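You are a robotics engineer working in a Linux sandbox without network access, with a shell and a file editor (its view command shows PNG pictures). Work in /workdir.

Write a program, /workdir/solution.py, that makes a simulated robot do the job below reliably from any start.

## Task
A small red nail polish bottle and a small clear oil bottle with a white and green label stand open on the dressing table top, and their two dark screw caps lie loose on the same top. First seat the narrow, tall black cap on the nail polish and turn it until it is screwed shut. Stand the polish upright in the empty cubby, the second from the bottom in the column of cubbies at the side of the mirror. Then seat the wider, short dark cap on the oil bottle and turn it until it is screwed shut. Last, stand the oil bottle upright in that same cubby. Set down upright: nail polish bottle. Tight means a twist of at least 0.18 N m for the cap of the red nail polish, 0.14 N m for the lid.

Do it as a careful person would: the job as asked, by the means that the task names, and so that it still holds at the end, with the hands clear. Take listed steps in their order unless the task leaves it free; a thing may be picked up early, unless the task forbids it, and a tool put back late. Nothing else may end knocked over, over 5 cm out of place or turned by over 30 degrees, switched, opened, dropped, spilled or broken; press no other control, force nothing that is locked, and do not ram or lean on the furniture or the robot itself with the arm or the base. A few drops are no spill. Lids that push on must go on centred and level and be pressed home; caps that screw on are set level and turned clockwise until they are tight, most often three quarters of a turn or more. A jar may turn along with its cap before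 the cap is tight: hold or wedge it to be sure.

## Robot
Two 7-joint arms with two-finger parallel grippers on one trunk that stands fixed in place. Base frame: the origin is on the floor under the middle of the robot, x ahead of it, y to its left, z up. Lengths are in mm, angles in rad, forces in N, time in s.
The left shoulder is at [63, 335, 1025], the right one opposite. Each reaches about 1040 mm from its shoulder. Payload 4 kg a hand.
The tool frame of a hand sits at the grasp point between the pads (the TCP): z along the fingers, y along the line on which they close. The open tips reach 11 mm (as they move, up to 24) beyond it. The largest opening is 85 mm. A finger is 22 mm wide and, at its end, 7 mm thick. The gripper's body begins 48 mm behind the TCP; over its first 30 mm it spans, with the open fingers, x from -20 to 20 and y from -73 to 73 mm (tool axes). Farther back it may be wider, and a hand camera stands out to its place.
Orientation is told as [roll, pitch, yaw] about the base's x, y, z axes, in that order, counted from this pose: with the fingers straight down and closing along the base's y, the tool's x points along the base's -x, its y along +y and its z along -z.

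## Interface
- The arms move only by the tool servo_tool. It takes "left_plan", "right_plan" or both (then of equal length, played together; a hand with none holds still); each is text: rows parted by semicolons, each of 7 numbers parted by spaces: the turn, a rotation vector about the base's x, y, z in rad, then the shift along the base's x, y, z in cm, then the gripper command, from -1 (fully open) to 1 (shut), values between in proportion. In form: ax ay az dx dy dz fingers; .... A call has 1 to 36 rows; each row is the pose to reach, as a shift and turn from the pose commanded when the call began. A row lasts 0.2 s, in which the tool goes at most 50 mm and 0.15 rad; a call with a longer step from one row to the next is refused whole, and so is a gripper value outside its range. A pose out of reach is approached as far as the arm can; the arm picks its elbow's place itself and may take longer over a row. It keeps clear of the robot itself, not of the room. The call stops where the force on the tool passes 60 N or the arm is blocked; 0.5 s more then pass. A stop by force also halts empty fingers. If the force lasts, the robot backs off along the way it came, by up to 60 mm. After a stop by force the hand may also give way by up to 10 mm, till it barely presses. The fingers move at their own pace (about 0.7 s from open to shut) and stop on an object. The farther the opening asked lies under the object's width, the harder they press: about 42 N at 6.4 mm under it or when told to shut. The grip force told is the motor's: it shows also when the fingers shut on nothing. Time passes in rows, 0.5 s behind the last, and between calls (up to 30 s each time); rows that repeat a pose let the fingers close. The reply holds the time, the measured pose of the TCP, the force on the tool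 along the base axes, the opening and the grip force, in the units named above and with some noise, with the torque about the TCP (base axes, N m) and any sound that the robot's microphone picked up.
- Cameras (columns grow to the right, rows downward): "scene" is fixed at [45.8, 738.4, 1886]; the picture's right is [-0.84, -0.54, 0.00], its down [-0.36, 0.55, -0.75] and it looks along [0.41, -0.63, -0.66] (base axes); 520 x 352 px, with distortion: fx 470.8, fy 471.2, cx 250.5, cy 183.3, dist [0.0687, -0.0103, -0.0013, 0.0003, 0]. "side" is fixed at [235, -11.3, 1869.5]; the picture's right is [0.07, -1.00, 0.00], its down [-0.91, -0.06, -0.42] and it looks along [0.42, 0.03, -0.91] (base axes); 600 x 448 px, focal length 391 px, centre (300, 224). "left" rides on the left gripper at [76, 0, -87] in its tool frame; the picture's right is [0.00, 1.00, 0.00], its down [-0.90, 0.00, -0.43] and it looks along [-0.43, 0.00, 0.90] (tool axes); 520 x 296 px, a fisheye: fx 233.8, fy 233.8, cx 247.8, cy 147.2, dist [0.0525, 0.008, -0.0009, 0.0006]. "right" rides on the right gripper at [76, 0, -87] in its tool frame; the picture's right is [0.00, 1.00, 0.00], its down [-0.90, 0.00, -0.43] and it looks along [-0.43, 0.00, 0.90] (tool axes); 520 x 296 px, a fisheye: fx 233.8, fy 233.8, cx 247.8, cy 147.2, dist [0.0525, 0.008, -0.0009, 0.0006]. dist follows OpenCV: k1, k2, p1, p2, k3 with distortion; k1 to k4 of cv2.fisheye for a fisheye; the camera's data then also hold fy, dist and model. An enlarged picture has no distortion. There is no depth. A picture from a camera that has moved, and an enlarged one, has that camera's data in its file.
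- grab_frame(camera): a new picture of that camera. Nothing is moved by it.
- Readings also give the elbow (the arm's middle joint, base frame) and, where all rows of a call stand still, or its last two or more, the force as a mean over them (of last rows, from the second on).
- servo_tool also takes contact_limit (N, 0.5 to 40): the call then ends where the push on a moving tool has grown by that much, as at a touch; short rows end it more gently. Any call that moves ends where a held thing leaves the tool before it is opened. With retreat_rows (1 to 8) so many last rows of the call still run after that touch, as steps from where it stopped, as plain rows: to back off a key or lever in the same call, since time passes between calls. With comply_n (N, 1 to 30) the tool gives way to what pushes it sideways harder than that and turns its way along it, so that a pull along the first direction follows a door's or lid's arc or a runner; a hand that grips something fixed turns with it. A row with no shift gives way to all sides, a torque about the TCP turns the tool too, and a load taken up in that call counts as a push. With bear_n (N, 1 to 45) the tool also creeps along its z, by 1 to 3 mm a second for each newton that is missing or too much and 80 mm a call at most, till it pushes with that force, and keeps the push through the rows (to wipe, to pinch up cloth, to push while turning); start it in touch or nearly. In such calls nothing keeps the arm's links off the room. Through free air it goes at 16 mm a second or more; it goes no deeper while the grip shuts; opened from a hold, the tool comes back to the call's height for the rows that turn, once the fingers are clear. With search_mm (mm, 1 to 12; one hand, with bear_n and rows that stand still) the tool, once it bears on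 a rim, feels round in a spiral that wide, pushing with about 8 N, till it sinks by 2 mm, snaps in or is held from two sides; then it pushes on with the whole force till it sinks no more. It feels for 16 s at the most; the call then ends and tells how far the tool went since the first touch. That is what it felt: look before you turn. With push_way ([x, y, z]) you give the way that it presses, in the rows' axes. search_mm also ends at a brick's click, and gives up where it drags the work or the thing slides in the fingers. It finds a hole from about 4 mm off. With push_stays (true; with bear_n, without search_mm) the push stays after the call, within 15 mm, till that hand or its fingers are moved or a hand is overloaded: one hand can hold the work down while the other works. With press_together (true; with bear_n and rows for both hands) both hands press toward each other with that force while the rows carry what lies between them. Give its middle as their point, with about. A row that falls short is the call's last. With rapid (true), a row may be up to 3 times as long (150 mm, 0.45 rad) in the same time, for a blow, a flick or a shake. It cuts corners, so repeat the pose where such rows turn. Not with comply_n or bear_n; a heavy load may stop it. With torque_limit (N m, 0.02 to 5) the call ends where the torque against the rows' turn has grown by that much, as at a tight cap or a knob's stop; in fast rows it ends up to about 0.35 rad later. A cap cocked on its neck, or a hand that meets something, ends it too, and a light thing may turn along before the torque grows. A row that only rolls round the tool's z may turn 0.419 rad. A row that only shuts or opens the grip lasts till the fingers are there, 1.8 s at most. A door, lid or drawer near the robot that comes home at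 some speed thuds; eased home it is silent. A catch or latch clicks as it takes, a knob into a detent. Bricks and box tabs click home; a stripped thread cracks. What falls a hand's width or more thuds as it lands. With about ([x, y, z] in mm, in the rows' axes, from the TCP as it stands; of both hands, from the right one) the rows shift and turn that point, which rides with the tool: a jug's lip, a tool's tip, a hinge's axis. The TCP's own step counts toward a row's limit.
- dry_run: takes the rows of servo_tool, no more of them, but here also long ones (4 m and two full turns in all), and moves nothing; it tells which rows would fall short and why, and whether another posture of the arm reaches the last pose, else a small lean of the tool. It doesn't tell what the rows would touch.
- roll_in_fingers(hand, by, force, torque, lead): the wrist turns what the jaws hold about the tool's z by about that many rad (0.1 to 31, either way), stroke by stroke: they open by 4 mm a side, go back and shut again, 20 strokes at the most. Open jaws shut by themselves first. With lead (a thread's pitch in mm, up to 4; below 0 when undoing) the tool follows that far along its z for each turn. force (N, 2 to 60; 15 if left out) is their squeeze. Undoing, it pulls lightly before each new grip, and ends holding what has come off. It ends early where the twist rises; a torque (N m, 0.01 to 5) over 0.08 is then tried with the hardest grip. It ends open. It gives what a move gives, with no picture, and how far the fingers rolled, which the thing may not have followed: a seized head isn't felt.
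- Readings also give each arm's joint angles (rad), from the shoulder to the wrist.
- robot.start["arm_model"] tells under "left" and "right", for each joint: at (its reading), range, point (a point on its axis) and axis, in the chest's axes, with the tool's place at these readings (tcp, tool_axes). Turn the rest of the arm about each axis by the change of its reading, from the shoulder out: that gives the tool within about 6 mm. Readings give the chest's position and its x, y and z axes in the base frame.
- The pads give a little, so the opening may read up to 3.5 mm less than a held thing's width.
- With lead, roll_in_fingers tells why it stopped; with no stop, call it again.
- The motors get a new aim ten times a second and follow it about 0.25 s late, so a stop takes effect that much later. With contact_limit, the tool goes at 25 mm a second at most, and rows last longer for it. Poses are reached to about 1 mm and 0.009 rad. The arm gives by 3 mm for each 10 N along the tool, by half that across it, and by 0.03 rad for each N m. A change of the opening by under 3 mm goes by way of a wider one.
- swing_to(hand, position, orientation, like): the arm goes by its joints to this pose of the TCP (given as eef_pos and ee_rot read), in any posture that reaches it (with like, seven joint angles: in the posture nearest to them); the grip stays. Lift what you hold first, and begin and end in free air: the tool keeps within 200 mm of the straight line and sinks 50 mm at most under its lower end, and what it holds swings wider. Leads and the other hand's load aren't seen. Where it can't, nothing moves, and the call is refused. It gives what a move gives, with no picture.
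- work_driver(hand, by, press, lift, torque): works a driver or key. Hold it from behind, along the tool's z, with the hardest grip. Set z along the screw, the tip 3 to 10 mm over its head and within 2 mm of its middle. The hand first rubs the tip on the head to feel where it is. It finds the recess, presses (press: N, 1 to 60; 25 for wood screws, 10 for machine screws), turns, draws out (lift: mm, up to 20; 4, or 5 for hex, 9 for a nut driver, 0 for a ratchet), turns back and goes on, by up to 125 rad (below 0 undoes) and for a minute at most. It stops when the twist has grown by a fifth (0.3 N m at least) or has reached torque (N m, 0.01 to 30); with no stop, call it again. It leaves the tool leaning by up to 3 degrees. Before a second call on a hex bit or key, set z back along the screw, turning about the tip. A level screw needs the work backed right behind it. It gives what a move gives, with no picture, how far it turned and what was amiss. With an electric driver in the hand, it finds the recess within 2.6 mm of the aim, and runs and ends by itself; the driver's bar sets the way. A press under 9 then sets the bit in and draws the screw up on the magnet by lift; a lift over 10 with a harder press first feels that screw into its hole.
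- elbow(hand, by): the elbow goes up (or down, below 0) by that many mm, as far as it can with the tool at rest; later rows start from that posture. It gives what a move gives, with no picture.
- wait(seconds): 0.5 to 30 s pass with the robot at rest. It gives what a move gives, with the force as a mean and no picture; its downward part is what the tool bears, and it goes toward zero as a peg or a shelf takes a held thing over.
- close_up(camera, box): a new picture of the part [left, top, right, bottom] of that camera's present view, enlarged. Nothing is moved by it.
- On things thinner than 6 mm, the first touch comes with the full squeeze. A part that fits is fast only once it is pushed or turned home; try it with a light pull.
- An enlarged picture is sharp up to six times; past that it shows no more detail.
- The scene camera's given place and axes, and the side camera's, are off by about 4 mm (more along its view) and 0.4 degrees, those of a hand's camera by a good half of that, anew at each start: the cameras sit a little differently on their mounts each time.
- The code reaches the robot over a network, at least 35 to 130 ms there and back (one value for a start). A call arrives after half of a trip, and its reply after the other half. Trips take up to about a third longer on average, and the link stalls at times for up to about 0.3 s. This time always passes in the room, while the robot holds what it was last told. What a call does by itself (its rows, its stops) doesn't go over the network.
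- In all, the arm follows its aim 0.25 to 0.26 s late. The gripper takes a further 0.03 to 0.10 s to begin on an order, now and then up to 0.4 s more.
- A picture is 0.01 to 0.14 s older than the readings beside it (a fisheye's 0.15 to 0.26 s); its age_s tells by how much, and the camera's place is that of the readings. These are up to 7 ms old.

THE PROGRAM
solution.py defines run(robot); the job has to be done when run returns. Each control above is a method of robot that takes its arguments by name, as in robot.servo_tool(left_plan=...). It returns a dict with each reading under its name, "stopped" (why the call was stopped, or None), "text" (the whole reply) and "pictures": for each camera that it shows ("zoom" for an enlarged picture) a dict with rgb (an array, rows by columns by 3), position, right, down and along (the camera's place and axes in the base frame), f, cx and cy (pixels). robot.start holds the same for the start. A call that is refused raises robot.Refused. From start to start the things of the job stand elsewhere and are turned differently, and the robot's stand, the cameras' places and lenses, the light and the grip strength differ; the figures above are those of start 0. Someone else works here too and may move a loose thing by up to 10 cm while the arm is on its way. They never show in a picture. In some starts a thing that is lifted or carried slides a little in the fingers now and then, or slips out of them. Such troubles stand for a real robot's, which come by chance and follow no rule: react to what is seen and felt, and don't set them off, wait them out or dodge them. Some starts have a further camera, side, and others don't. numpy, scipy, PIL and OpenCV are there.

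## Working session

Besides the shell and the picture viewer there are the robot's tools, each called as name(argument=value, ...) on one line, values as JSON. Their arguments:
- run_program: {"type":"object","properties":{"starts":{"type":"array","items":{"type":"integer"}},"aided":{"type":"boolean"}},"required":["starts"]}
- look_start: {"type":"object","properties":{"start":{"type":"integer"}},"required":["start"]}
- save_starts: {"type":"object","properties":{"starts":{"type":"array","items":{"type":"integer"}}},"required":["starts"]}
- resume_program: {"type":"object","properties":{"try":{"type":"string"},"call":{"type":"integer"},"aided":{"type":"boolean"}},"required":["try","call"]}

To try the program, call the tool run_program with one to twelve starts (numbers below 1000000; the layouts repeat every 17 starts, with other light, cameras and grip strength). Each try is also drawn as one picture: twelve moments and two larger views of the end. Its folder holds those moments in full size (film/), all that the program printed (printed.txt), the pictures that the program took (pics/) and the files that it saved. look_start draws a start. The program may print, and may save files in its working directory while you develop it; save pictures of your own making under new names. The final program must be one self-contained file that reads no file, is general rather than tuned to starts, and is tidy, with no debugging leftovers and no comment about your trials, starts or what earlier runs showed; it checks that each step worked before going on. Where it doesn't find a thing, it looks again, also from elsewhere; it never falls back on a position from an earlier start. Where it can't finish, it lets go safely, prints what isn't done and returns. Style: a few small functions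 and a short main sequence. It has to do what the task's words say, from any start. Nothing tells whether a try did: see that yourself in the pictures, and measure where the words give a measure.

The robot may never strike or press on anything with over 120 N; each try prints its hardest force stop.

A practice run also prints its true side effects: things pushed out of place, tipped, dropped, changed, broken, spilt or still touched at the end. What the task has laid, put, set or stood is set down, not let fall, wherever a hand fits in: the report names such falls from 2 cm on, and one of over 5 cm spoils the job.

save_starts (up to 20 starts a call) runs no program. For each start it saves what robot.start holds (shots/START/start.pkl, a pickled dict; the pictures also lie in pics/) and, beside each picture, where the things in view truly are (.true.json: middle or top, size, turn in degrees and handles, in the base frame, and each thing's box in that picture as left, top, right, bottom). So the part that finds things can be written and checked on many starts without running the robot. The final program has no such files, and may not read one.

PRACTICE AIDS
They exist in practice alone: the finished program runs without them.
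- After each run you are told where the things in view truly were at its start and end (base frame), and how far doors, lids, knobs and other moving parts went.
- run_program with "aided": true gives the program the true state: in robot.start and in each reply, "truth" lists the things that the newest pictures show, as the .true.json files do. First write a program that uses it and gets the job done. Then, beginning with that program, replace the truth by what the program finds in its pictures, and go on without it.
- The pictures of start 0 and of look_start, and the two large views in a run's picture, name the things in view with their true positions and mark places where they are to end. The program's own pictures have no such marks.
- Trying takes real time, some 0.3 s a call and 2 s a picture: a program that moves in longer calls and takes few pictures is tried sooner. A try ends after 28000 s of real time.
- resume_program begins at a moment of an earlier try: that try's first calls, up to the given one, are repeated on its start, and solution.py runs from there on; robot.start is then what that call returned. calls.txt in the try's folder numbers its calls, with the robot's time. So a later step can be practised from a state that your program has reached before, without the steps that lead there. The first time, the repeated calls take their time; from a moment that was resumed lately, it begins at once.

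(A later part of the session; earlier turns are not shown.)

```bash
cd /workdir; ls; ls dev src; cat /tmp/r1.txt | tail -40; cat dev/build.sh; wc -l src/*
```

```text
dev
pics
runs
shots
solution.py
src
start0
dev:
base.py
build.sh
calls.py
data.py
debug.py
e1.py
e2.py
e3.py
e4.py
e5.py
e6.py
e7.py
e8.py
e9.py
ed.py
fine.py
keep
looks.py
mont.py
rep.py
sv.py
t_dresser.py
t_lie.py
t_plan.py
t_rand.py
util.py
x1.py
x_flip.py

src:
a_head.py
b_vision.py
b_vision2.py
c_robot.py
d_plan.py
e_work.py
case 16 [[-224.0, -33.0], [-283.0, 175.0], [-135.0, 245.0], [-265.0, 28.0]]
     nail l[-224  -33]h-60d60b1>l[-284  -68]h-75d60b1 lift30 s1.0 | HOLD r[-282  -67]h120d10b-1 s1.0 off0 s1.0 take h30 s1.0 lift69 | nail r[-282  -67]h15d25b-1>r[-17  45]h30d25b-1 lift30 s1.0 t15
     oil  r[-135  245]h60d25b-1>r[-249  177]h75d25b-1 lift30 s1.0 | HOLD r[-249  176]h30d22b-1 s1.0 off0 s1.0 take h-45 s1.0 lift140 | oil  r[-249  176]h45d25b-1>r[-27 -15]h0d25b-1 lift30 s1.0 t8
case 14 [[-339.0, -44.0], [-279.0, 304.0], [-254.0, 232.0], [-289.0, 1.0]]
     HOLD r[-339  -44]h0d10b-1 s1.0 off0 s1.0 take h60 s0.6 lift99 | nail r[-339  -44]h0d25b-1>r[-17  45]h30d25b-1 lift30 s1.0 t2
     oil  r[-254  232]h75d25b-1>r[-284  247]h90d25b-1 lift30 s1.0 | HOLD r[-284  245]h60d22b-1 s1.0 off0 s1.0 take h15 s1.0 lift184 | oil  l[-284  245]h0d25b-1>l[-27 -25]h-15d25b-1 lift30 s1.0 t5
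case 2 [[-202.0, 153.0], [-299.0, 241.0], [-94.0, 113.0], [-291.0, 18.0]]
     nail r[-202  153]h90d25b-1>r[-319  107]h45d25b-1 lift30 s1.0 | HOLD r[-320  105]h30d10b-1 s1.0 off0 s1.0 take h30 s1.0 lift69 | nail r[-320  105]h45d25b-1>r[-17  45]h30d25b-1 lift30 s1.0 t16
     oil  l[-94 113]h15d25b-1>l[-214    2]h-30d25b-1 lift30 s1.0 | HOLD r[-215    2]h105d22b-1 s1.0 off0 s1.0 take h-15 s1.0 lift110 | oil  r[-215    2]h30d25b-1>r[-17 -15]h0d25b-1 lift30 s1.0 t14
case 6 [[-241.0, 309.0], [-287.0, 180.0], [-309.0, 323.0], [-289.0, 1.0]]
     nail l[-241  309]h105d60b1>l[-319   72]h120d60b1 lift60 s1.0 | HOLD r[-319   73]h30d10b-1 s1.0 off0 s1.0 take h30 s1.0 lift69 | nail r[-319   73]h30d25b-1>r[-17  45]h30d25b-1 lift30 s1.0 t12
     HOLD r[-309  323]h60d22b-1 s1.0 off0 s1.0 take h15 s1.0 lift184 | oil  l[-309  323]h15d25b-1>l[-27 -25]h-15d25b-1 lift30 s1.0 t3
case 4 [[-250.0, -47.0], [-288.0, 284.0], [-131.0, 228.0], [-289.0, 1.0]]
     HOLD r[-250  -47]h105d10b-1 s1.0 off0 s1.0 take h30 s1.0 lift69 | nail r[-250  -47]h30d25b-1>r[-17  45]h30d25b-1 lift30 s1.0 t1
     oil  r[-131  228]h60d25b-1>r[-249  177]h75d25b-1 lift30 s1.0 | HOLD r[-252  177]h30d22b-1 s1.0 off0 s1.0 take h45 s1.0 lift184 | oil  r[-252  177]h45d25b-1>r[-17 -15]h0d25b-1 lift30 s1.0 t14
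case 12 [[-129.0, 1.0], [-341.0, 205.0], [-217.0, 139.0], [-289.0, 1.0]]
     nail r[-129    1]h0d60b1>r[-319   72]h30d60b1 lift30 s1.0 | tall r[-341  205]h75d60b1>r[-214   72]h30d60b1 lift30 s1.0 | HOLD l[-315   71]h-30d10b-1 s1.0 off30 s1.0 take h90 s1.0 lift69 | nail l[-315   71]h-45d25b-1>l[-17  45]h30d25b-1 lift30 s1.0 t36
     HOLD r[-217  139]h15d22b-1 s1.0 off0 s1.0 take h-75 s1.0 lift140 | oil  r[-217  139]h45d25b-1>r[-17 -15]h0d25b-1 lift30 s1.0 t3
case 13 [[-204.0, 15.0], [-330.0, 299.0], [-300.0, 124.0], [-289.0, 1.0]]
     nail l[-204   15]h60d60b1>l[-249  -68]h75d60b1 lift30 s1.0 | HOLD r[-250  -70]h120d10b-1 s1.0 off0 s1.0 take h30 s1.0 lift99 | nail r[-250  -70]h15d25b-1>r[-17  45]h30d25b-1 lift30 s1.0 t17
     HOLD r[-300  124]h15d10b-1 s1.0 off0 s1.0 take h15 s1.0 lift110 | oil  r[-300  124]h45d25b-1>r[-17 -15]h0d25b-1 lift30 s1.0 t2
case 8 [[-215.0, -55.0], [-255.0, 300.0], [-172.0, -6.0], [-289.0, 1.0]]
     nail r[-215  -55]h105d40b-1>r[-319  107]h120d40b-1 lift60 s1.0 | HOLD l[-318  110]h-30d10b-1 s1.0 off0 s1.0 take h60 s1.0 lift69 | nail r[-318  110]h-45d25b-1>r[-17 -45]h-30d25b-1 lift30 s1.0 t15
     oil  l[-172   -6]h-30d25b-1>l[-214    2]h-30d25b-1 lift30 s1.0 | shor l[-289    1]h-30d25b-1>l[-284  177]h-15d25b-1 lift30 s1.0 | HOLD l[-214    4]h-30d22b-1 s1.0 off0 s1.0 take h60 s0.7 lift240 | oil  r[-214    4]h-45d25b-1>r[-27  15]h0d25b-1 lift105 s1.0 t32
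case 10 [[-231.0, 183.0], [-299.0, 241.0], [-169.0, 12.0], [-289.0, 1.0]]
     nail r[-231  183]h75d25b-1>r[-319  142]h75d25b-1 lift30 s1.0 | tall l[-299  241]h15d25b-1>l[-214   72]h15d25b-1 lift30 s1.0 | HOLD r[-320  140]h30d10b-1 s1.0 off0 s1.0 take h0 s1.0 lift69 | nail r[-320  140]h75d25b-1>r[-17  45]h30d25b-1 lift30 s1.0 t21
     oil  l[-169   12]h30d25b-1>l[-179  -33]h45d25b-1 lift30 s1.0 | oil  l[-176  -35]h30d25b-1>l[-179  -33]h45d25b-1 lift30 s1.0 | HOLD l[-178  -34]h90d22b1 s1.0 off0 s1.0 take h75 s1.0 lift110 | oil  r[-178  -34]h30d25b-1>r[-17 -15]h0d25b-1 lift30 s1.0 t7
case 16 [[-234.0, -21.0], [-272.0, 288.0], [-294.0, 121.0], [-289.0, 1.0]]
     nail l[-234  -21]h75d60b1>l[-249  -68]h75d60b1 lift30 s1.0 | HOLD r[-247  -70]h120d10b-1 s1.0 off0 s1.0 take h30 s1.0 lift99 | nail r[-247  -70]h15d25b-1>r[-17  45]h30d25b-1 lift30 s1.0 t10
     HOLD r[-294  121]h15d10b-1 s1.0 off0 s1.0 take h15 s1.0 lift110 | oil  r[-294  121]h45d25b-1>r[-17 -15]h0d25b-1 lift30 s1.0 t2
case 9 [[-185.0, 30.0], [-299.0, 241.0], [-221.0, 186.0], [-289.0, 1.0]]
     nail l[-185   30]h-45d40b-1>l[-284  -68]h-45d40b-1 lift30 s1.0 | HOLD r[-286  -68]h90d10b-1 s1.0 off-30 s1.0 take h-30 s1.0 lift69 | nail r[-286  -68]h90d25b-1>r[-17 -45]h-30d25b-1 lift30 s1.0 t28
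     HOLD l[-221  186]h30d22b-1 s1.0 off0 s1.0 take h-45 s1.0 lift184 | oil  l[-221  186]h45d25b1>l[-27  25]h15d25b1 lift30 s1.0 t4
case 12 [[-239.0, 50.0], [-304.0, 209.0], [-271.0, 309.0], [-269.0, -30.0]]
     nail r[-239   50]h15d60b1>r[-319   37]h15d60b1 lift30 s1.0 | tall r[-304  209]h105d25b-1>r[-249  107]h105d25b-1 lift30 s1.0 | HOLD l[-320   41]h-30d10b-1 s1.0 off30 s1.0 take h90 s1.0 lift69 | nail l[-320   41]h-60d25b-1>l[-17  45]h30d25b-1 lift30 s1.0 t39
     HOLD r[-271  309]h60d22b-1 s1.0 off0 s1.0 take h0 s1.0 lift184 | oil  r[-271  309]h45d25b1>r[-17 -15]h0d25b1 lift30 s1.0 t2
case 16 [[-160.0, 17.0], [-299.0, 241.0], [-204.0, 90.0], [-289.0, 1.0]]
     nail l[-160   17]h45d60b1>l[-284  -68]h75d60b1 lift30 s1.0 | HOLD r[-282  -71]h0d10b-1 s1.0 off0 s1.0 take h30 s1.0 lift69 | nail r[-282  -71]h15d25b-1>r[-17  45]h30d25b-1 lift30 s1.0 t7
     HOLD l[-204   90]h-30d22b-1 s1.0 off0 s1.0 take h90 s1.0 lift140 | oil  r[-204   90]h45d25b-1>r[-17 -15]h0d25b-1 lift30 s1.0 t2
case 9 [[-301.0, 176.0], [-299.0, 241.0], [-119.0, -50.0], [-297.0, -11.0]]
#!/bin/bash
# build.sh [extra files]: concatenates the sources into solution.py
cd /workdir; cat src/*.py "$@" > solution.py; python3 -c "import ast;ast.parse(open('/workdir/solution.py').read())"; wc -l solution.py
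  135 src/a_head.py
  109 src/b_vision.py
   92 src/b_vision2.py
  148 src/c_robot.py
  373 src/d_plan.py
  375 src/e_work.py
 1232 total
```

```bash
cd /workdir; cat src/a_head.py src/b_vision.py
```

```text
"""Screw the caps on the nail polish and the oil bottle and stand both in the empty cubby.

Lengths are in mm. All work is done in the dresser's frame: origin on the floor under the
middle of the cubby, x toward the wall, y toward the mirror, z up.
"""
import contextlib
import functools
import itertools
import warnings
from dataclasses import dataclass, field, replace

import cv2
import numpy as np
from scipy.optimize import minimize
from scipy.spatial import KDTree
from scipy.spatial.distance import cdist
from scipy.spatial.transform import Rotation as Rot

warnings.filterwarnings("ignore", "Gimbal lock")

UP = np.array([0.0, 0.0, 1.0])
TINTS = np.float32([[0.3, 3, 0], [0.4, -3, -2], [0.3, 0, 2]])  # brightness, redness, blueness
NOTHING = np.empty((0, 3))
FINGERS_DOWN = np.diag([-1.0, 1.0, -1.0])

# The dresser's measures.
TOP, SHELF, CEILING = 750.0, 1078.0, 1284.0
FRONT, HUTCH, WALL = -369.0, -69.0, 71.0
RIGHT, LEFT, HALF_CUBBY = -118.0, 682.0, 102.0
TOP_EDGES = [((FRONT, RIGHT, TOP), (FRONT, LEFT, TOP)),
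             ((FRONT, RIGHT, TOP), (HUTCH, RIGHT, TOP)),
             ((FRONT, LEFT, TOP), (HUTCH, LEFT, TOP))]
CUBBY_EDGES = ([((HUTCH, y, 910), (HUTCH, y, 1400)) for y in (RIGHT, -HALF_CUBBY, HALF_CUBBY, -RIGHT)]
               + [((HUTCH, -HALF_CUBBY, z), (HUTCH, HALF_CUBBY, z))
                  for z in (SHELF - 16, SHELF, CEILING, CEILING + 16)])
FURNITURE = np.array([  # boxes, low and high corner
    [(FRONT, RIGHT, 0), (WALL, LEFT, TOP)],
    [(HUTCH, RIGHT, 890), (WALL, LEFT, SHELF)],
    [(HUTCH, RIGHT, CEILING), (WALL, LEFT, 2500)],
    [(HUTCH, HALF_CUBBY, 890), (WALL, LEFT, 2500)],
    [(HUTCH, RIGHT, 0), (WALL, -HALF_CUBBY, 2500)],
    [(HUTCH, LEFT - 16, 0), (WALL, LEFT, 2500)],
    [(WALL - 16, -3000, 0), (3000, 3000, 2500)]]) + [(-14, -14, 0), (14, 14, 0)]

# The robot's measures.
UPPER_ARM, FOREARM, HAND = 420.8, 314.4, 309.5
JOINT_LOW = np.array([-1.6, -2.19, -3.05, 0.15, -3.05, -2.04, -3.05])
JOINT_HIGH = np.array([1.6, 2.19, 3.05, 2.53, 3.05, 2.04, 3.05])
PARKED = np.array([-0.2, -0.3, 0.0, 1.95, 0.0, 1.45, 0.0])
FINGER_ROW = 180  # the fingers hide a hand camera's picture below it
PAD_DEPTH = 10.0  # from the fingertips to the axis of what they hold
HOLD_DIPS = (10, 22)
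STROKE = 90.0  # degrees that a cap is turned between two grips


class Failed(Exception):
    """A step did not work."""


@dataclass(eq=False)
class Thing:
    """A round thing with a shape of (height, radius); once seen, it rests on the point 'foot'."""
    name: str
    shape: list
    tint: tuple  # weights of log red, green and blue that set it off from the wood
    least_fit: float  # how well it must fit a close-up
    grip_height: float = 0.0
    cap: "Thing" = None
    seat: float = 0.0  # the height of its cap's lower edge when shut
    twist: float = 0.0  # N m that make its cap tight
    capped: bool = False
    tight: bool = False
    foot: np.ndarray = None
    axis: np.ndarray = field(default_factory=UP.copy)  # from its bottom to its top
    lost_at: np.ndarray = None  # where a hand lost it, so that it may have fallen over

    @property
    def profile(self):
        if not self.capped:
            return self.shape
        return ([ring for ring in self.shape if ring[0] < self.seat]
                + [(self.seat + height, radius) for height, radius in self.cap.shape])

    @property
    def height(self):
        return self.profile[-1][0]

    @property
    def width(self):
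        return 2 * max(radius for _, radius in self.profile)

    @property
    def lies(self):
        return abs(self.axis[2]) < 0.5

    @property
    def upright(self):
        return self.axis[2] > 0.5

    @property
    def middle(self):
        return UP * (self.width if self.lies else self.height) / 2

    @property
    def shelved(self):
        return self.foot is not None and self.foot[2] == SHELF

    def at(self, foot, axis=UP):
        return replace(self, foot=foot, axis=axis)

    def surface(self, spacing, sides):
        """Points all over it, from its middle and with its axis as z, as (ring, side, 3)."""
        heights = np.linspace(0, self.height, 2 + int(self.height / spacing))[:, None]
        radii, angles = np.interp(heights, *zip(*self.profile)), np.arange(sides) * 2 * np.pi / sides
        return np.dstack([radii * np.cos(angles), radii * np.sin(angles), heights - self.height / 2 + 0 * angles])

    @property
    def points(self):
        """Points all over it, from its foot."""
        return self.middle + Rot.align_vectors(self.axis, UP)[0].apply(self.surface(9, 12).reshape(-1, 3))

    def guises(self, step):
        """It in every way that it may rest, lying every 'step' degrees, with and without a loose cap."""
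        axes = [UP] + ([] if self.cap else [-UP]) + [turn_z(heading)[0] for heading in range(0, 360, step)]
        return [replace(self, axis=axis, capped=capped) for axis in axes for capped in {self.tight, bool(self.cap)}]


def make_bottles():
    red, brown, dark = (2, -2, 0), (8, -10, 2), (-4, 0, 1.5)
    polish = [(0, 12.5), (1.5, 13.5), (22, 13.5), (26.5, 11.3), (30, 5), (39, 5)]
    oil = [(0, 14.5), (2, 16), (44, 16), (58, 9.2), (60, 10.6), (62, 9), (79.5, 9)]
    tall_cap = Thing("tall cap", [(0, 8.8), (26.5, 6.9), (28, 5.6)], dark, 0.42, grip_height=23)
    short_cap = Thing("short cap", [(0, 11.8), (16, 11.6), (18, 10)], dark, 0.42)
    return [Thing("nail polish", polish, red, 0.45, cap=tall_cap, seat=31, twist=0.18),
            Thing("oil bottle", oil, brown, 0.33, grip_height=28, cap=short_cap, seat=65.5, twist=0.14)]


# ---------------------------------------------------------------- pictures

def unit(v):
    return v / np.linalg.norm(v, axis=-1, keepdims=True)


def turn_z(degrees):
    cos, sin = np.cos(np.radians(degrees)), np.sin(np.radians(degrees))
    return np.array([[cos, -sin, 0], [sin, cos, 0], [0, 0, 1]])


def seen_from(pic, origin, axes):
    """The picture with its camera's place and axes told in another frame."""
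    return dict(pic, position=(pic["position"] - origin) @ axes,
                **{axis: pic[axis] @ axes for axis in ("right", "down", "along")})


def project(pic, points):
    """Pixels of points; those behind the camera land far outside the picture."""
    c = (points - pic["position"]) @ np.column_stack([pic["right"], pic["down"], pic["along"]])
    off, depth = np.hypot(c[..., 0], c[..., 1]) + 1e-9, np.maximum(c[..., 2], 1e-3)
    if pic.get("model") == "fisheye":
        radius, k = np.arctan2(off, depth), pic["dist"][:4]
    else:
        radius, k = off / depth, pic.get("dist", [0.0])[:2]
    radius = radius * np.polyval([*k[::-1], 1], np.minimum(radius, 1.6) ** 2)
    return c[..., :2] * (radius / off)[..., None] * pic["f"] + [pic["cx"], pic["cy"]]


def sample(image, pixels):
    """The image at a grid of pixels, and which of them lie inside it."""
    u, v = np.clip(np.moveaxis(pixels, -1, 0), -9, 9999).astype(np.float32)
    inside = (u > 1) & (v > 1) & (u < image.shape[1] - 2) & (v < image.shape[0] - 2)
    return cv2.remap(image, u, v, cv2.INTER_LINEAR, borderMode=cv2.BORDER_REPLICATE), inside


def log_colour(rgb):
    return np.log(rgb.astype(np.float32) + 6)


def edge_field(image, blur, faint):
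    """Per pixel (cos, sin) of twice the edge's angle, scaled toward 1 for edges over 'faint'."""
    image = np.atleast_3d(cv2.GaussianBlur(image, (0, 0), blur))
    gy, gx = np.gradient(image, axis=(0, 1))
    edges = np.dstack([(gx * gx - gy * gy).mean(2), 2 * (gx * gy).mean(2)])
    return edges / (np.linalg.norm(edges, axis=2, keepdims=True) + faint ** 2)


def agreement(edges, across):
    """1 where sampled edges are strong and lie square to the ways 'across', down to -1."""
    x, y = np.moveaxis(across, -1, 0)
    return edges[..., 0] * (x * x - y * y) + edges[..., 1] * 2 * x * y


def is_wood(colour):
    red, blue = colour[..., 0] - colour[..., 1], colour[..., 2] - colour[..., 1]
    return (abs(red + 0.04) < 0.2) & (blue < -0.04) & (blue > -0.6)


# ---------------------------------------------------------------- finding the dresser

def rough_dresser_pose(pics, cell=5.0):
    """The pose (x, y, degrees) at which the top's outline and colour fit the pictures best."""
    y, x = np.mgrid[-1300:1300:cell, -300:1700:cell]
    plane = np.dstack([x, y, np.full_like(x, TOP)])
    features = np.zeros(x.shape + (3,), np.float32)
    for pic in pics:
        colour, inside = sample(log_colour(pic["rgb"]), project(pic, plane))
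        features += np.dstack([edge_field(colour, 1.2, 0.03), is_wood(colour) - 0.5]) * inside[..., None]
    middle, half = np.array([(FRONT + HUTCH) / 2, (RIGHT + LEFT) / 2, 0]), 92
    y, x = np.mgrid[-half:half + 1, -half:half + 1] * cell
    found = []
    for degrees in range(-100, 101, 2):
        local = np.dstack([x, y, 0 * x]) @ turn_z(degrees) + middle
        top = (local[..., 0] > FRONT) & (local[..., 1] > RIGHT) & (local[..., 1] < LEFT)
        template = np.dstack([edge_field(top.astype(np.float32), 1.2, 0.15), top * 0.08])
        template *= (local[..., :1] < HUTCH)
        scores = cv2.matchTemplate(features, template.astype(np.float32), cv2.TM_CCORR)
        _, score, _, (col, row) = cv2.minMaxLoc(scores)
        origin = plane[row + half, col + half] - turn_z(degrees) @ middle
        found.append((score, (origin[0], origin[1], degrees)))
    return np.array(max(found)[1])


def edge_agreement(pics, fields, edges, pose):
    """How well edges of the dresser at this pose lie on edges of the pictures, from 0 to 1."""
    ends = np.array(edges) @ turn_z(pose[2]).T + [pose[0], pose[1], 0]
    points = np.concatenate([np.linspace(a, b, int(np.linalg.norm(b - a) / 6)) for a, b in ends])
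    ways = np.concatenate([[unit(b - a)] * int(np.linalg.norm(b - a) / 6) for a, b in ends])
    total = count = 0
    for pic, image in zip(pics, fields):
        pixels = project(pic, points)
        seen, inside = sample(image, pixels[None])
        total -= (agreement(seen, unit(project(pic, points + ways) - pixels + 1e-9)) * inside).sum()
        count += inside.sum()
    return total / (count + 100)


def fit_dresser(pics, pose, blurs=(2.0, 1.0)):
    """The pose near a rough one at which the dresser's edges fit best, and how well."""
    for blur in blurs:
        fields = [edge_field(log_colour(pic["rgb"]), blur, 0.08 / blur) for pic in pics]
        simplex = pose + np.vstack([np.zeros(3), np.diag([2, 2, 0.3]) * blur])
        best = minimize(lambda p: -edge_agreement(pics, fields, TOP_EDGES + CUBBY_EDGES, p), pose,
                        method="Nelder-Mead", options=dict(initial_simplex=simplex, xatol=0.05))
        pose = best.x
    return -best.fun, pose
```

```bash
cd /workdir; cat src/b_vision2.py src/c_robot.py
```

```text
# ---------------------------------------------------------------- finding the things

def outline(thing, cosine):
    """Points and outward ways of a thing's outline and near rim, seen along its x at an angle to its axis."""
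    cosine = np.copysign(max(abs(cosine), 0.3), cosine)
    lean = np.sqrt(1 - cosine ** 2) / cosine
    rings = thing.surface(0.7, 72)
    points, flat = rings.reshape(-1, 3), np.array([[1, 0], [0, 1], [lean, 0]])
    outside = (cdist(points @ flat, (rings[:, 0] * UP) @ flat) - rings[:, 0, 0]).min(1)
    points = np.vstack([points[np.argsort(-outside)[:(outside > -0.05).sum()]], rings[-1 if cosine > 0 else 0]])
    cells = np.round(points @ flat * [cosine, 1] / (thing.height + thing.width) * 30)
    points = points[np.unique(cells, axis=0, return_index=True)[1]]
    return points, unit(points[:, :2] @ flat.T)


def match(pic, thing, feet, blur):
    """For each foot: how well the thing would fit the picture there, and how much of it is in view."""
    middles, axis = feet + thing.middle, thing.axis
    rays = middles - pic["position"]
    scale = pic["f"] / np.median(np.linalg.norm(rays, axis=1))
    points, ways = outline(thing, -np.median(unit(rays) @ axis))
    aside = unit(np.cross(axis, rays))
    frames = np.stack([np.cross(aside, axis), aside, axis + 0 * aside], 1)
    pixels = project(pic, middles[:, None] + points @ frames)
    outward = unit(project(pic, middles[:, None] + (points + ways) @ frames) - pixels + 1e-9)
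    colour = log_colour(pic["rgb"])
    edges, inside = sample(edge_field(colour @ TINTS, blur * scale, 0.05 / (blur * scale)), pixels)
    tint, step = cv2.GaussianBlur(colour @ np.float32(thing.tint), (0, 0), scale), outward * 2.5 * scale
    contrast = np.clip(sample(tint, pixels - step)[0] - sample(tint, pixels + step)[0], -1, 1)
    fit = 0.8 * agreement(edges, outward) + 0.2 * contrast
    return np.array([(fit * inside).mean(1), inside.mean(1)])


def fit_thing(pic, thing, reach):
    """How well the thing fits the picture at best within 'reach' of where it was, and the thing there."""
    feet = thing.foot + level_grid((-reach, reach), (-reach, reach), 0, 0.4).reshape(-1, 3)
    axes = [turn_z(turn) @ thing.axis for turn in (range(-15, 16, 3) if thing.lies else [0])]
    fits = np.array([match(pic, thing.at(None, axis), feet, 0.6)[0] for axis in axes])
    return fits.max(), thing.at(feet[fits.max(0).argmax()], axes[fits.max(1).argmax()])


def recognise(pic, thing, reach):
    """The same, in whichever way it rests; upright where that fits about as well."""
    feet = thing.foot + level_grid((-reach, reach), (-reach, reach), 0, 1.5).reshape(-1, 3)
    rough = [(match(pic, guise, feet, 1.0)[0], guise) for guise in thing.guises(15)]
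    rough.sort(key=lambda pair: -pair[0].max() - pair[1].upright)
    found = [fit_thing(pic, guise.at(feet[fits.argmax()], guise.axis), 3) for fits, guise in rough[:6]]
    return max(found, key=lambda pair: pair[0] + 0.04 * pair[1].upright)


def level_grid(xs, ys, z, step):
    x, y = np.meshgrid(np.arange(*xs, step), np.arange(*ys, step))
    return np.dstack([x, y, 0 * x + z])


def table_grid(step):
    return level_grid((FRONT + 8, HUTCH + 15), (RIGHT + 8, LEFT - 8), TOP, step)


def grid_fits(pics, thing, grid):
    """How well the thing fits all over a grid, in the pictures of one viewpoint."""
    sums = np.zeros((2,) + grid.shape[:2])
    for pic in pics:
        inside = sample(pic["rgb"], project(pic, grid))[1]
        if inside.any():
            sums[:, inside] += match(pic, thing, grid[inside], 1.4)
    return cv2.dilate(sums[0] / np.maximum(sums[1], 1), np.ones((3, 3))) * 0.9 + sums[0] / np.maximum(sums[1], 1) * 0.1


def find_clutter(pics, things):
    """Points over the table that look like neither wood nor one of the things in any picture."""
    levels = np.array([table_grid(8.0) + UP * height for height in (10, 22, 34, 46)])
    cells, seen, bare = np.concatenate(levels), False, False
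    for pic in pics:
        def onto_table(points, camera=pic["position"]):
            return camera + (points - camera) * (camera[2] - TOP) / (camera[2] - points[..., 2:])

        pixels, behind = project(pic, cells), onto_table(cells)
        tints, inside = sample(log_colour(cv2.blur(pic["rgb"], (3, 3))) @ TINTS, pixels)
        around = sample(log_colour(cv2.medianBlur(pic["rgb"], 91)) @ TINTS, pixels)[0]
        inside &= (behind[..., 0] > FRONT + 8) & (behind[..., 1] > RIGHT + 8) & (behind[..., 1] < LEFT - 8)
        wood = tints[inside & (behind[..., 0] < HUTCH - 50)]
        if len(wood) < 500:
            continue
        off = tints - np.median(wood, axis=0)
        own = onto_table(np.vstack([thing.foot + thing.points for thing in things if thing.foot is not None] + [-UP]))
        seen = seen | inside & (KDTree(own).query(behind)[0] > 11)
        bare = bare | inside & ((np.maximum(off, tints - around)[..., 0] < 0.5)
                                & (abs(off[..., 1]) < 0.35) & (abs(off[..., 2]) < 0.45))
    return levels[np.logical_and.accumulate((seen & ~bare).reshape(levels.shape[:3]))]


# ---------------------------------------------------------------- the robot

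class Rig:
    """The robot and what it knows of the table, in the dresser's frame."""

    def __init__(self, robot, bottles):
        self.robot, self.reading, self.bottles = robot, dict(robot.start), bottles
        self.axes, self.origin = np.eye(3), np.zeros(3)
        self.arms = [Arm(self, "left"), Arm(self, "right")]
        self.clutter, self.overview = NOTHING, []
        self.random, self.failures = np.random.default_rng(0), 0

    @property
    def things(self):
        """The bottles, and the caps that are not on them."""
        return self.bottles + [bottle.cap for bottle in self.bottles if not bottle.capped]

    def whim(self):
        """A random addition to the cost of a choice, so that a step that fails is tried in other ways."""
        return self.random.uniform(0, self.failures)

    def call(self, control, **arguments):
        try:
            self.reading.update(getattr(self.robot, control)(**arguments))
        except self.robot.Refused as why:
            raise Failed(f"{control} was refused: {why}") from why
        return self.reading

    def from_base(self, point):
        return (np.asarray(point) - self.origin) @ self.axes

    def reframe(self, pose, pics):
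        """Move the frame to a pose (x, y, degrees) within it, and tell the things and pictures in it."""
        origin, axes = np.append(pose[:2], 0), turn_z(pose[2])
        self.origin, self.axes = self.origin + self.axes @ origin, self.axes @ axes
        for thing in self.things:
            if thing.foot is not None:
                thing.foot = (thing.foot - origin) @ axes
        for pic in pics:
            pic.update(seen_from(pic, origin, axes))

    def other(self, arm):
        return self.arms[arm is self.arms[0]]


class Arm:
    def __init__(self, rig, name):
        self.rig, self.name = rig, name
        side = 1 if name == "right" else -1
        self.signs = np.array([side, 1, -side, 1, -side, 1, -side])
        self.shoulder = np.add(rig.reading["chest position"], rig.reading["arm_model"][name]["point"][1])
        self.opening, self.grip, self.trail = 85.0, None, []
        self.camera = seen_from(rig.reading["pictures"][name], self.point, self.axes)

    def read(self, what):
        return np.array(self.rig.reading[f"{self.name}_{what}"])

    @property
    def point(self):
        return self.rig.from_base(self.read("eef_pos"))

    @property
    def axes(self):
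        return self.rig.axes.T @ Rot.from_euler("xyz", self.read("ee_rot")).as_matrix() @ FINGERS_DOWN

    def links(self, postures):
        """Shoulder, elbow, wrist, tool point and tool axes for rows of joint angles."""
        angles = np.atleast_2d(postures) * self.signs
        upper = Rot.from_matrix(self.rig.axes.T) * Rot.from_euler("ZYZ", angles[:, :3])
        fore = upper * Rot.from_euler("YZ", angles[:, 3:5])
        hand = fore * Rot.from_euler("YZ", angles[:, 5:] + [0, np.pi])
        shoulder = self.rig.from_base(self.shoulder) + 0 * angles[:, :3]
        elbow = shoulder + upper.apply(UP * UPPER_ARM)
        wrist = elbow + fore.apply(UP * FOREARM)
        return shoulder, elbow, wrist, wrist + hand.apply(UP * HAND), hand.as_matrix()

    def postures(self, points, axes, bend):
        """Joint angles, elbow up and wrist bent up (-1) or down (1), or None if out of reach."""
        axes = self.rig.axes @ axes
        wrist = points @ self.rig.axes.T + self.rig.origin - HAND * axes[:, :, 2] - self.shoulder
        cosine = ((wrist ** 2).sum(1) - UPPER_ARM ** 2 - FOREARM ** 2) / (2 * UPPER_ARM * FOREARM)
        if abs(cosine).max() > 1:
            return None
        elbow, swivel = np.arccos(cosine), np.arctan2(wrist[:, 1], wrist[:, 0])
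        lean = (np.arctan2(np.hypot(wrist[:, 0], wrist[:, 1]), wrist[:, 2])
                - np.arctan2(FOREARM * np.sin(elbow), UPPER_ARM + FOREARM * cosine))
        fore = Rot.from_euler("ZY", np.column_stack([swivel, lean + elbow]))
        hand = (fore.inv() * Rot.from_matrix(axes * [-1, -1, 1])).as_euler("ZYZ")
        if bend < 0:
            hand = hand * [1, -1, 1] - np.copysign(np.pi, hand) * [1, 0, 1]
        return np.column_stack([swivel, lean, 0 * lean, elbow, hand]) * self.signs

    def play(self, rows, **options):
        """Run rows of (turn, shift) from the present pose; True if the call was stopped."""
        to_base = self.rig.axes
        plan = ";".join(" ".join(f"{v:.4f}" for v in (*to_base @ turn, *to_base @ shift / 10,
                                                      1 - self.opening / 42.5)) for turn, shift in rows)
        return bool(self.rig.call("servo_tool", **{f"{self.name}_plan": plan}, **options)["stopped"])

    def slide(self, shift, turn=np.zeros(3), step=25.0, **options):
        """Shift and turn the tool evenly; True if the call was stopped."""
        count = int(min(35, 1 + max(np.linalg.norm(shift) / step, np.linalg.norm(turn) / 0.12)))
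        return self.play([(turn * t, shift * t) for t in np.arange(1, count + 1) / count], **options)

    def move(self, point, axes=None, **options):
        """Go straight to a pose, and make up for it if the hand ends beside it."""
        for tolerance in (2, 3, 5):
            turn = Rot.from_matrix((self.axes if axes is None else axes) @ self.axes.T).as_rotvec()
            if self.slide(point - self.point, turn, **options):
                raise Failed(f"the {self.name} hand was stopped: {self.rig.reading['stopped']}")
            if np.linalg.norm(self.point - point) < tolerance:
                return
            DEBUG.say('   off', self.name, self.point - point)
        raise Failed(f"the {self.name} hand did not get there")

    def rider(self, point):
        """A function that tells where a point is that moves with the hand from now on."""
        local = (point - self.point) @ self.axes
        return lambda: self.point + self.axes @ local

    def fingers(self, opening):
        self.opening = opening
        self.play([(np.zeros(3), np.zeros(3))] * 2)

    def swing(self, posture):
        *_, point, axes = self.links(posture)
        angles = Rot.from_matrix(self.rig.axes @ axes[0] @ FINGERS_DOWN).as_euler("xyz")
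        reply = self.rig.call("swing_to", hand=self.name, orientation=angles.tolist(), like=posture.tolist(),
                              position=(self.rig.axes @ point[0] + self.rig.origin).tolist())
        if reply["stopped"]:
            raise Failed(f"the {self.name} arm was stopped: {reply['stopped']}")

    def picture(self):
        pic = self.rig.call("grab_frame", camera=self.name)["pictures"][self.name]
        return seen_from(pic, self.rig.origin, self.rig.axes)

    def close_up(self, target, reach):
        """An enlarged picture of what lies within 'reach' of the target."""
        local = (target - self.point) @ self.axes
        rows, columns = self.camera["rgb"].shape[:2]
        half = np.clip(self.camera["f"] * np.arctan(reach / np.linalg.norm(local - self.camera["position"])),
                       30, rows / 2)
        middle = np.clip(project(self.camera, local), half, [columns - half, rows - half])
        box = [int(v) for v in (*middle - half, *middle + half)]
        pic = self.rig.call("close_up", camera=self.name, box=box)["pictures"]["zoom"]
        return seen_from(pic, self.rig.origin, self.rig.axes)
```

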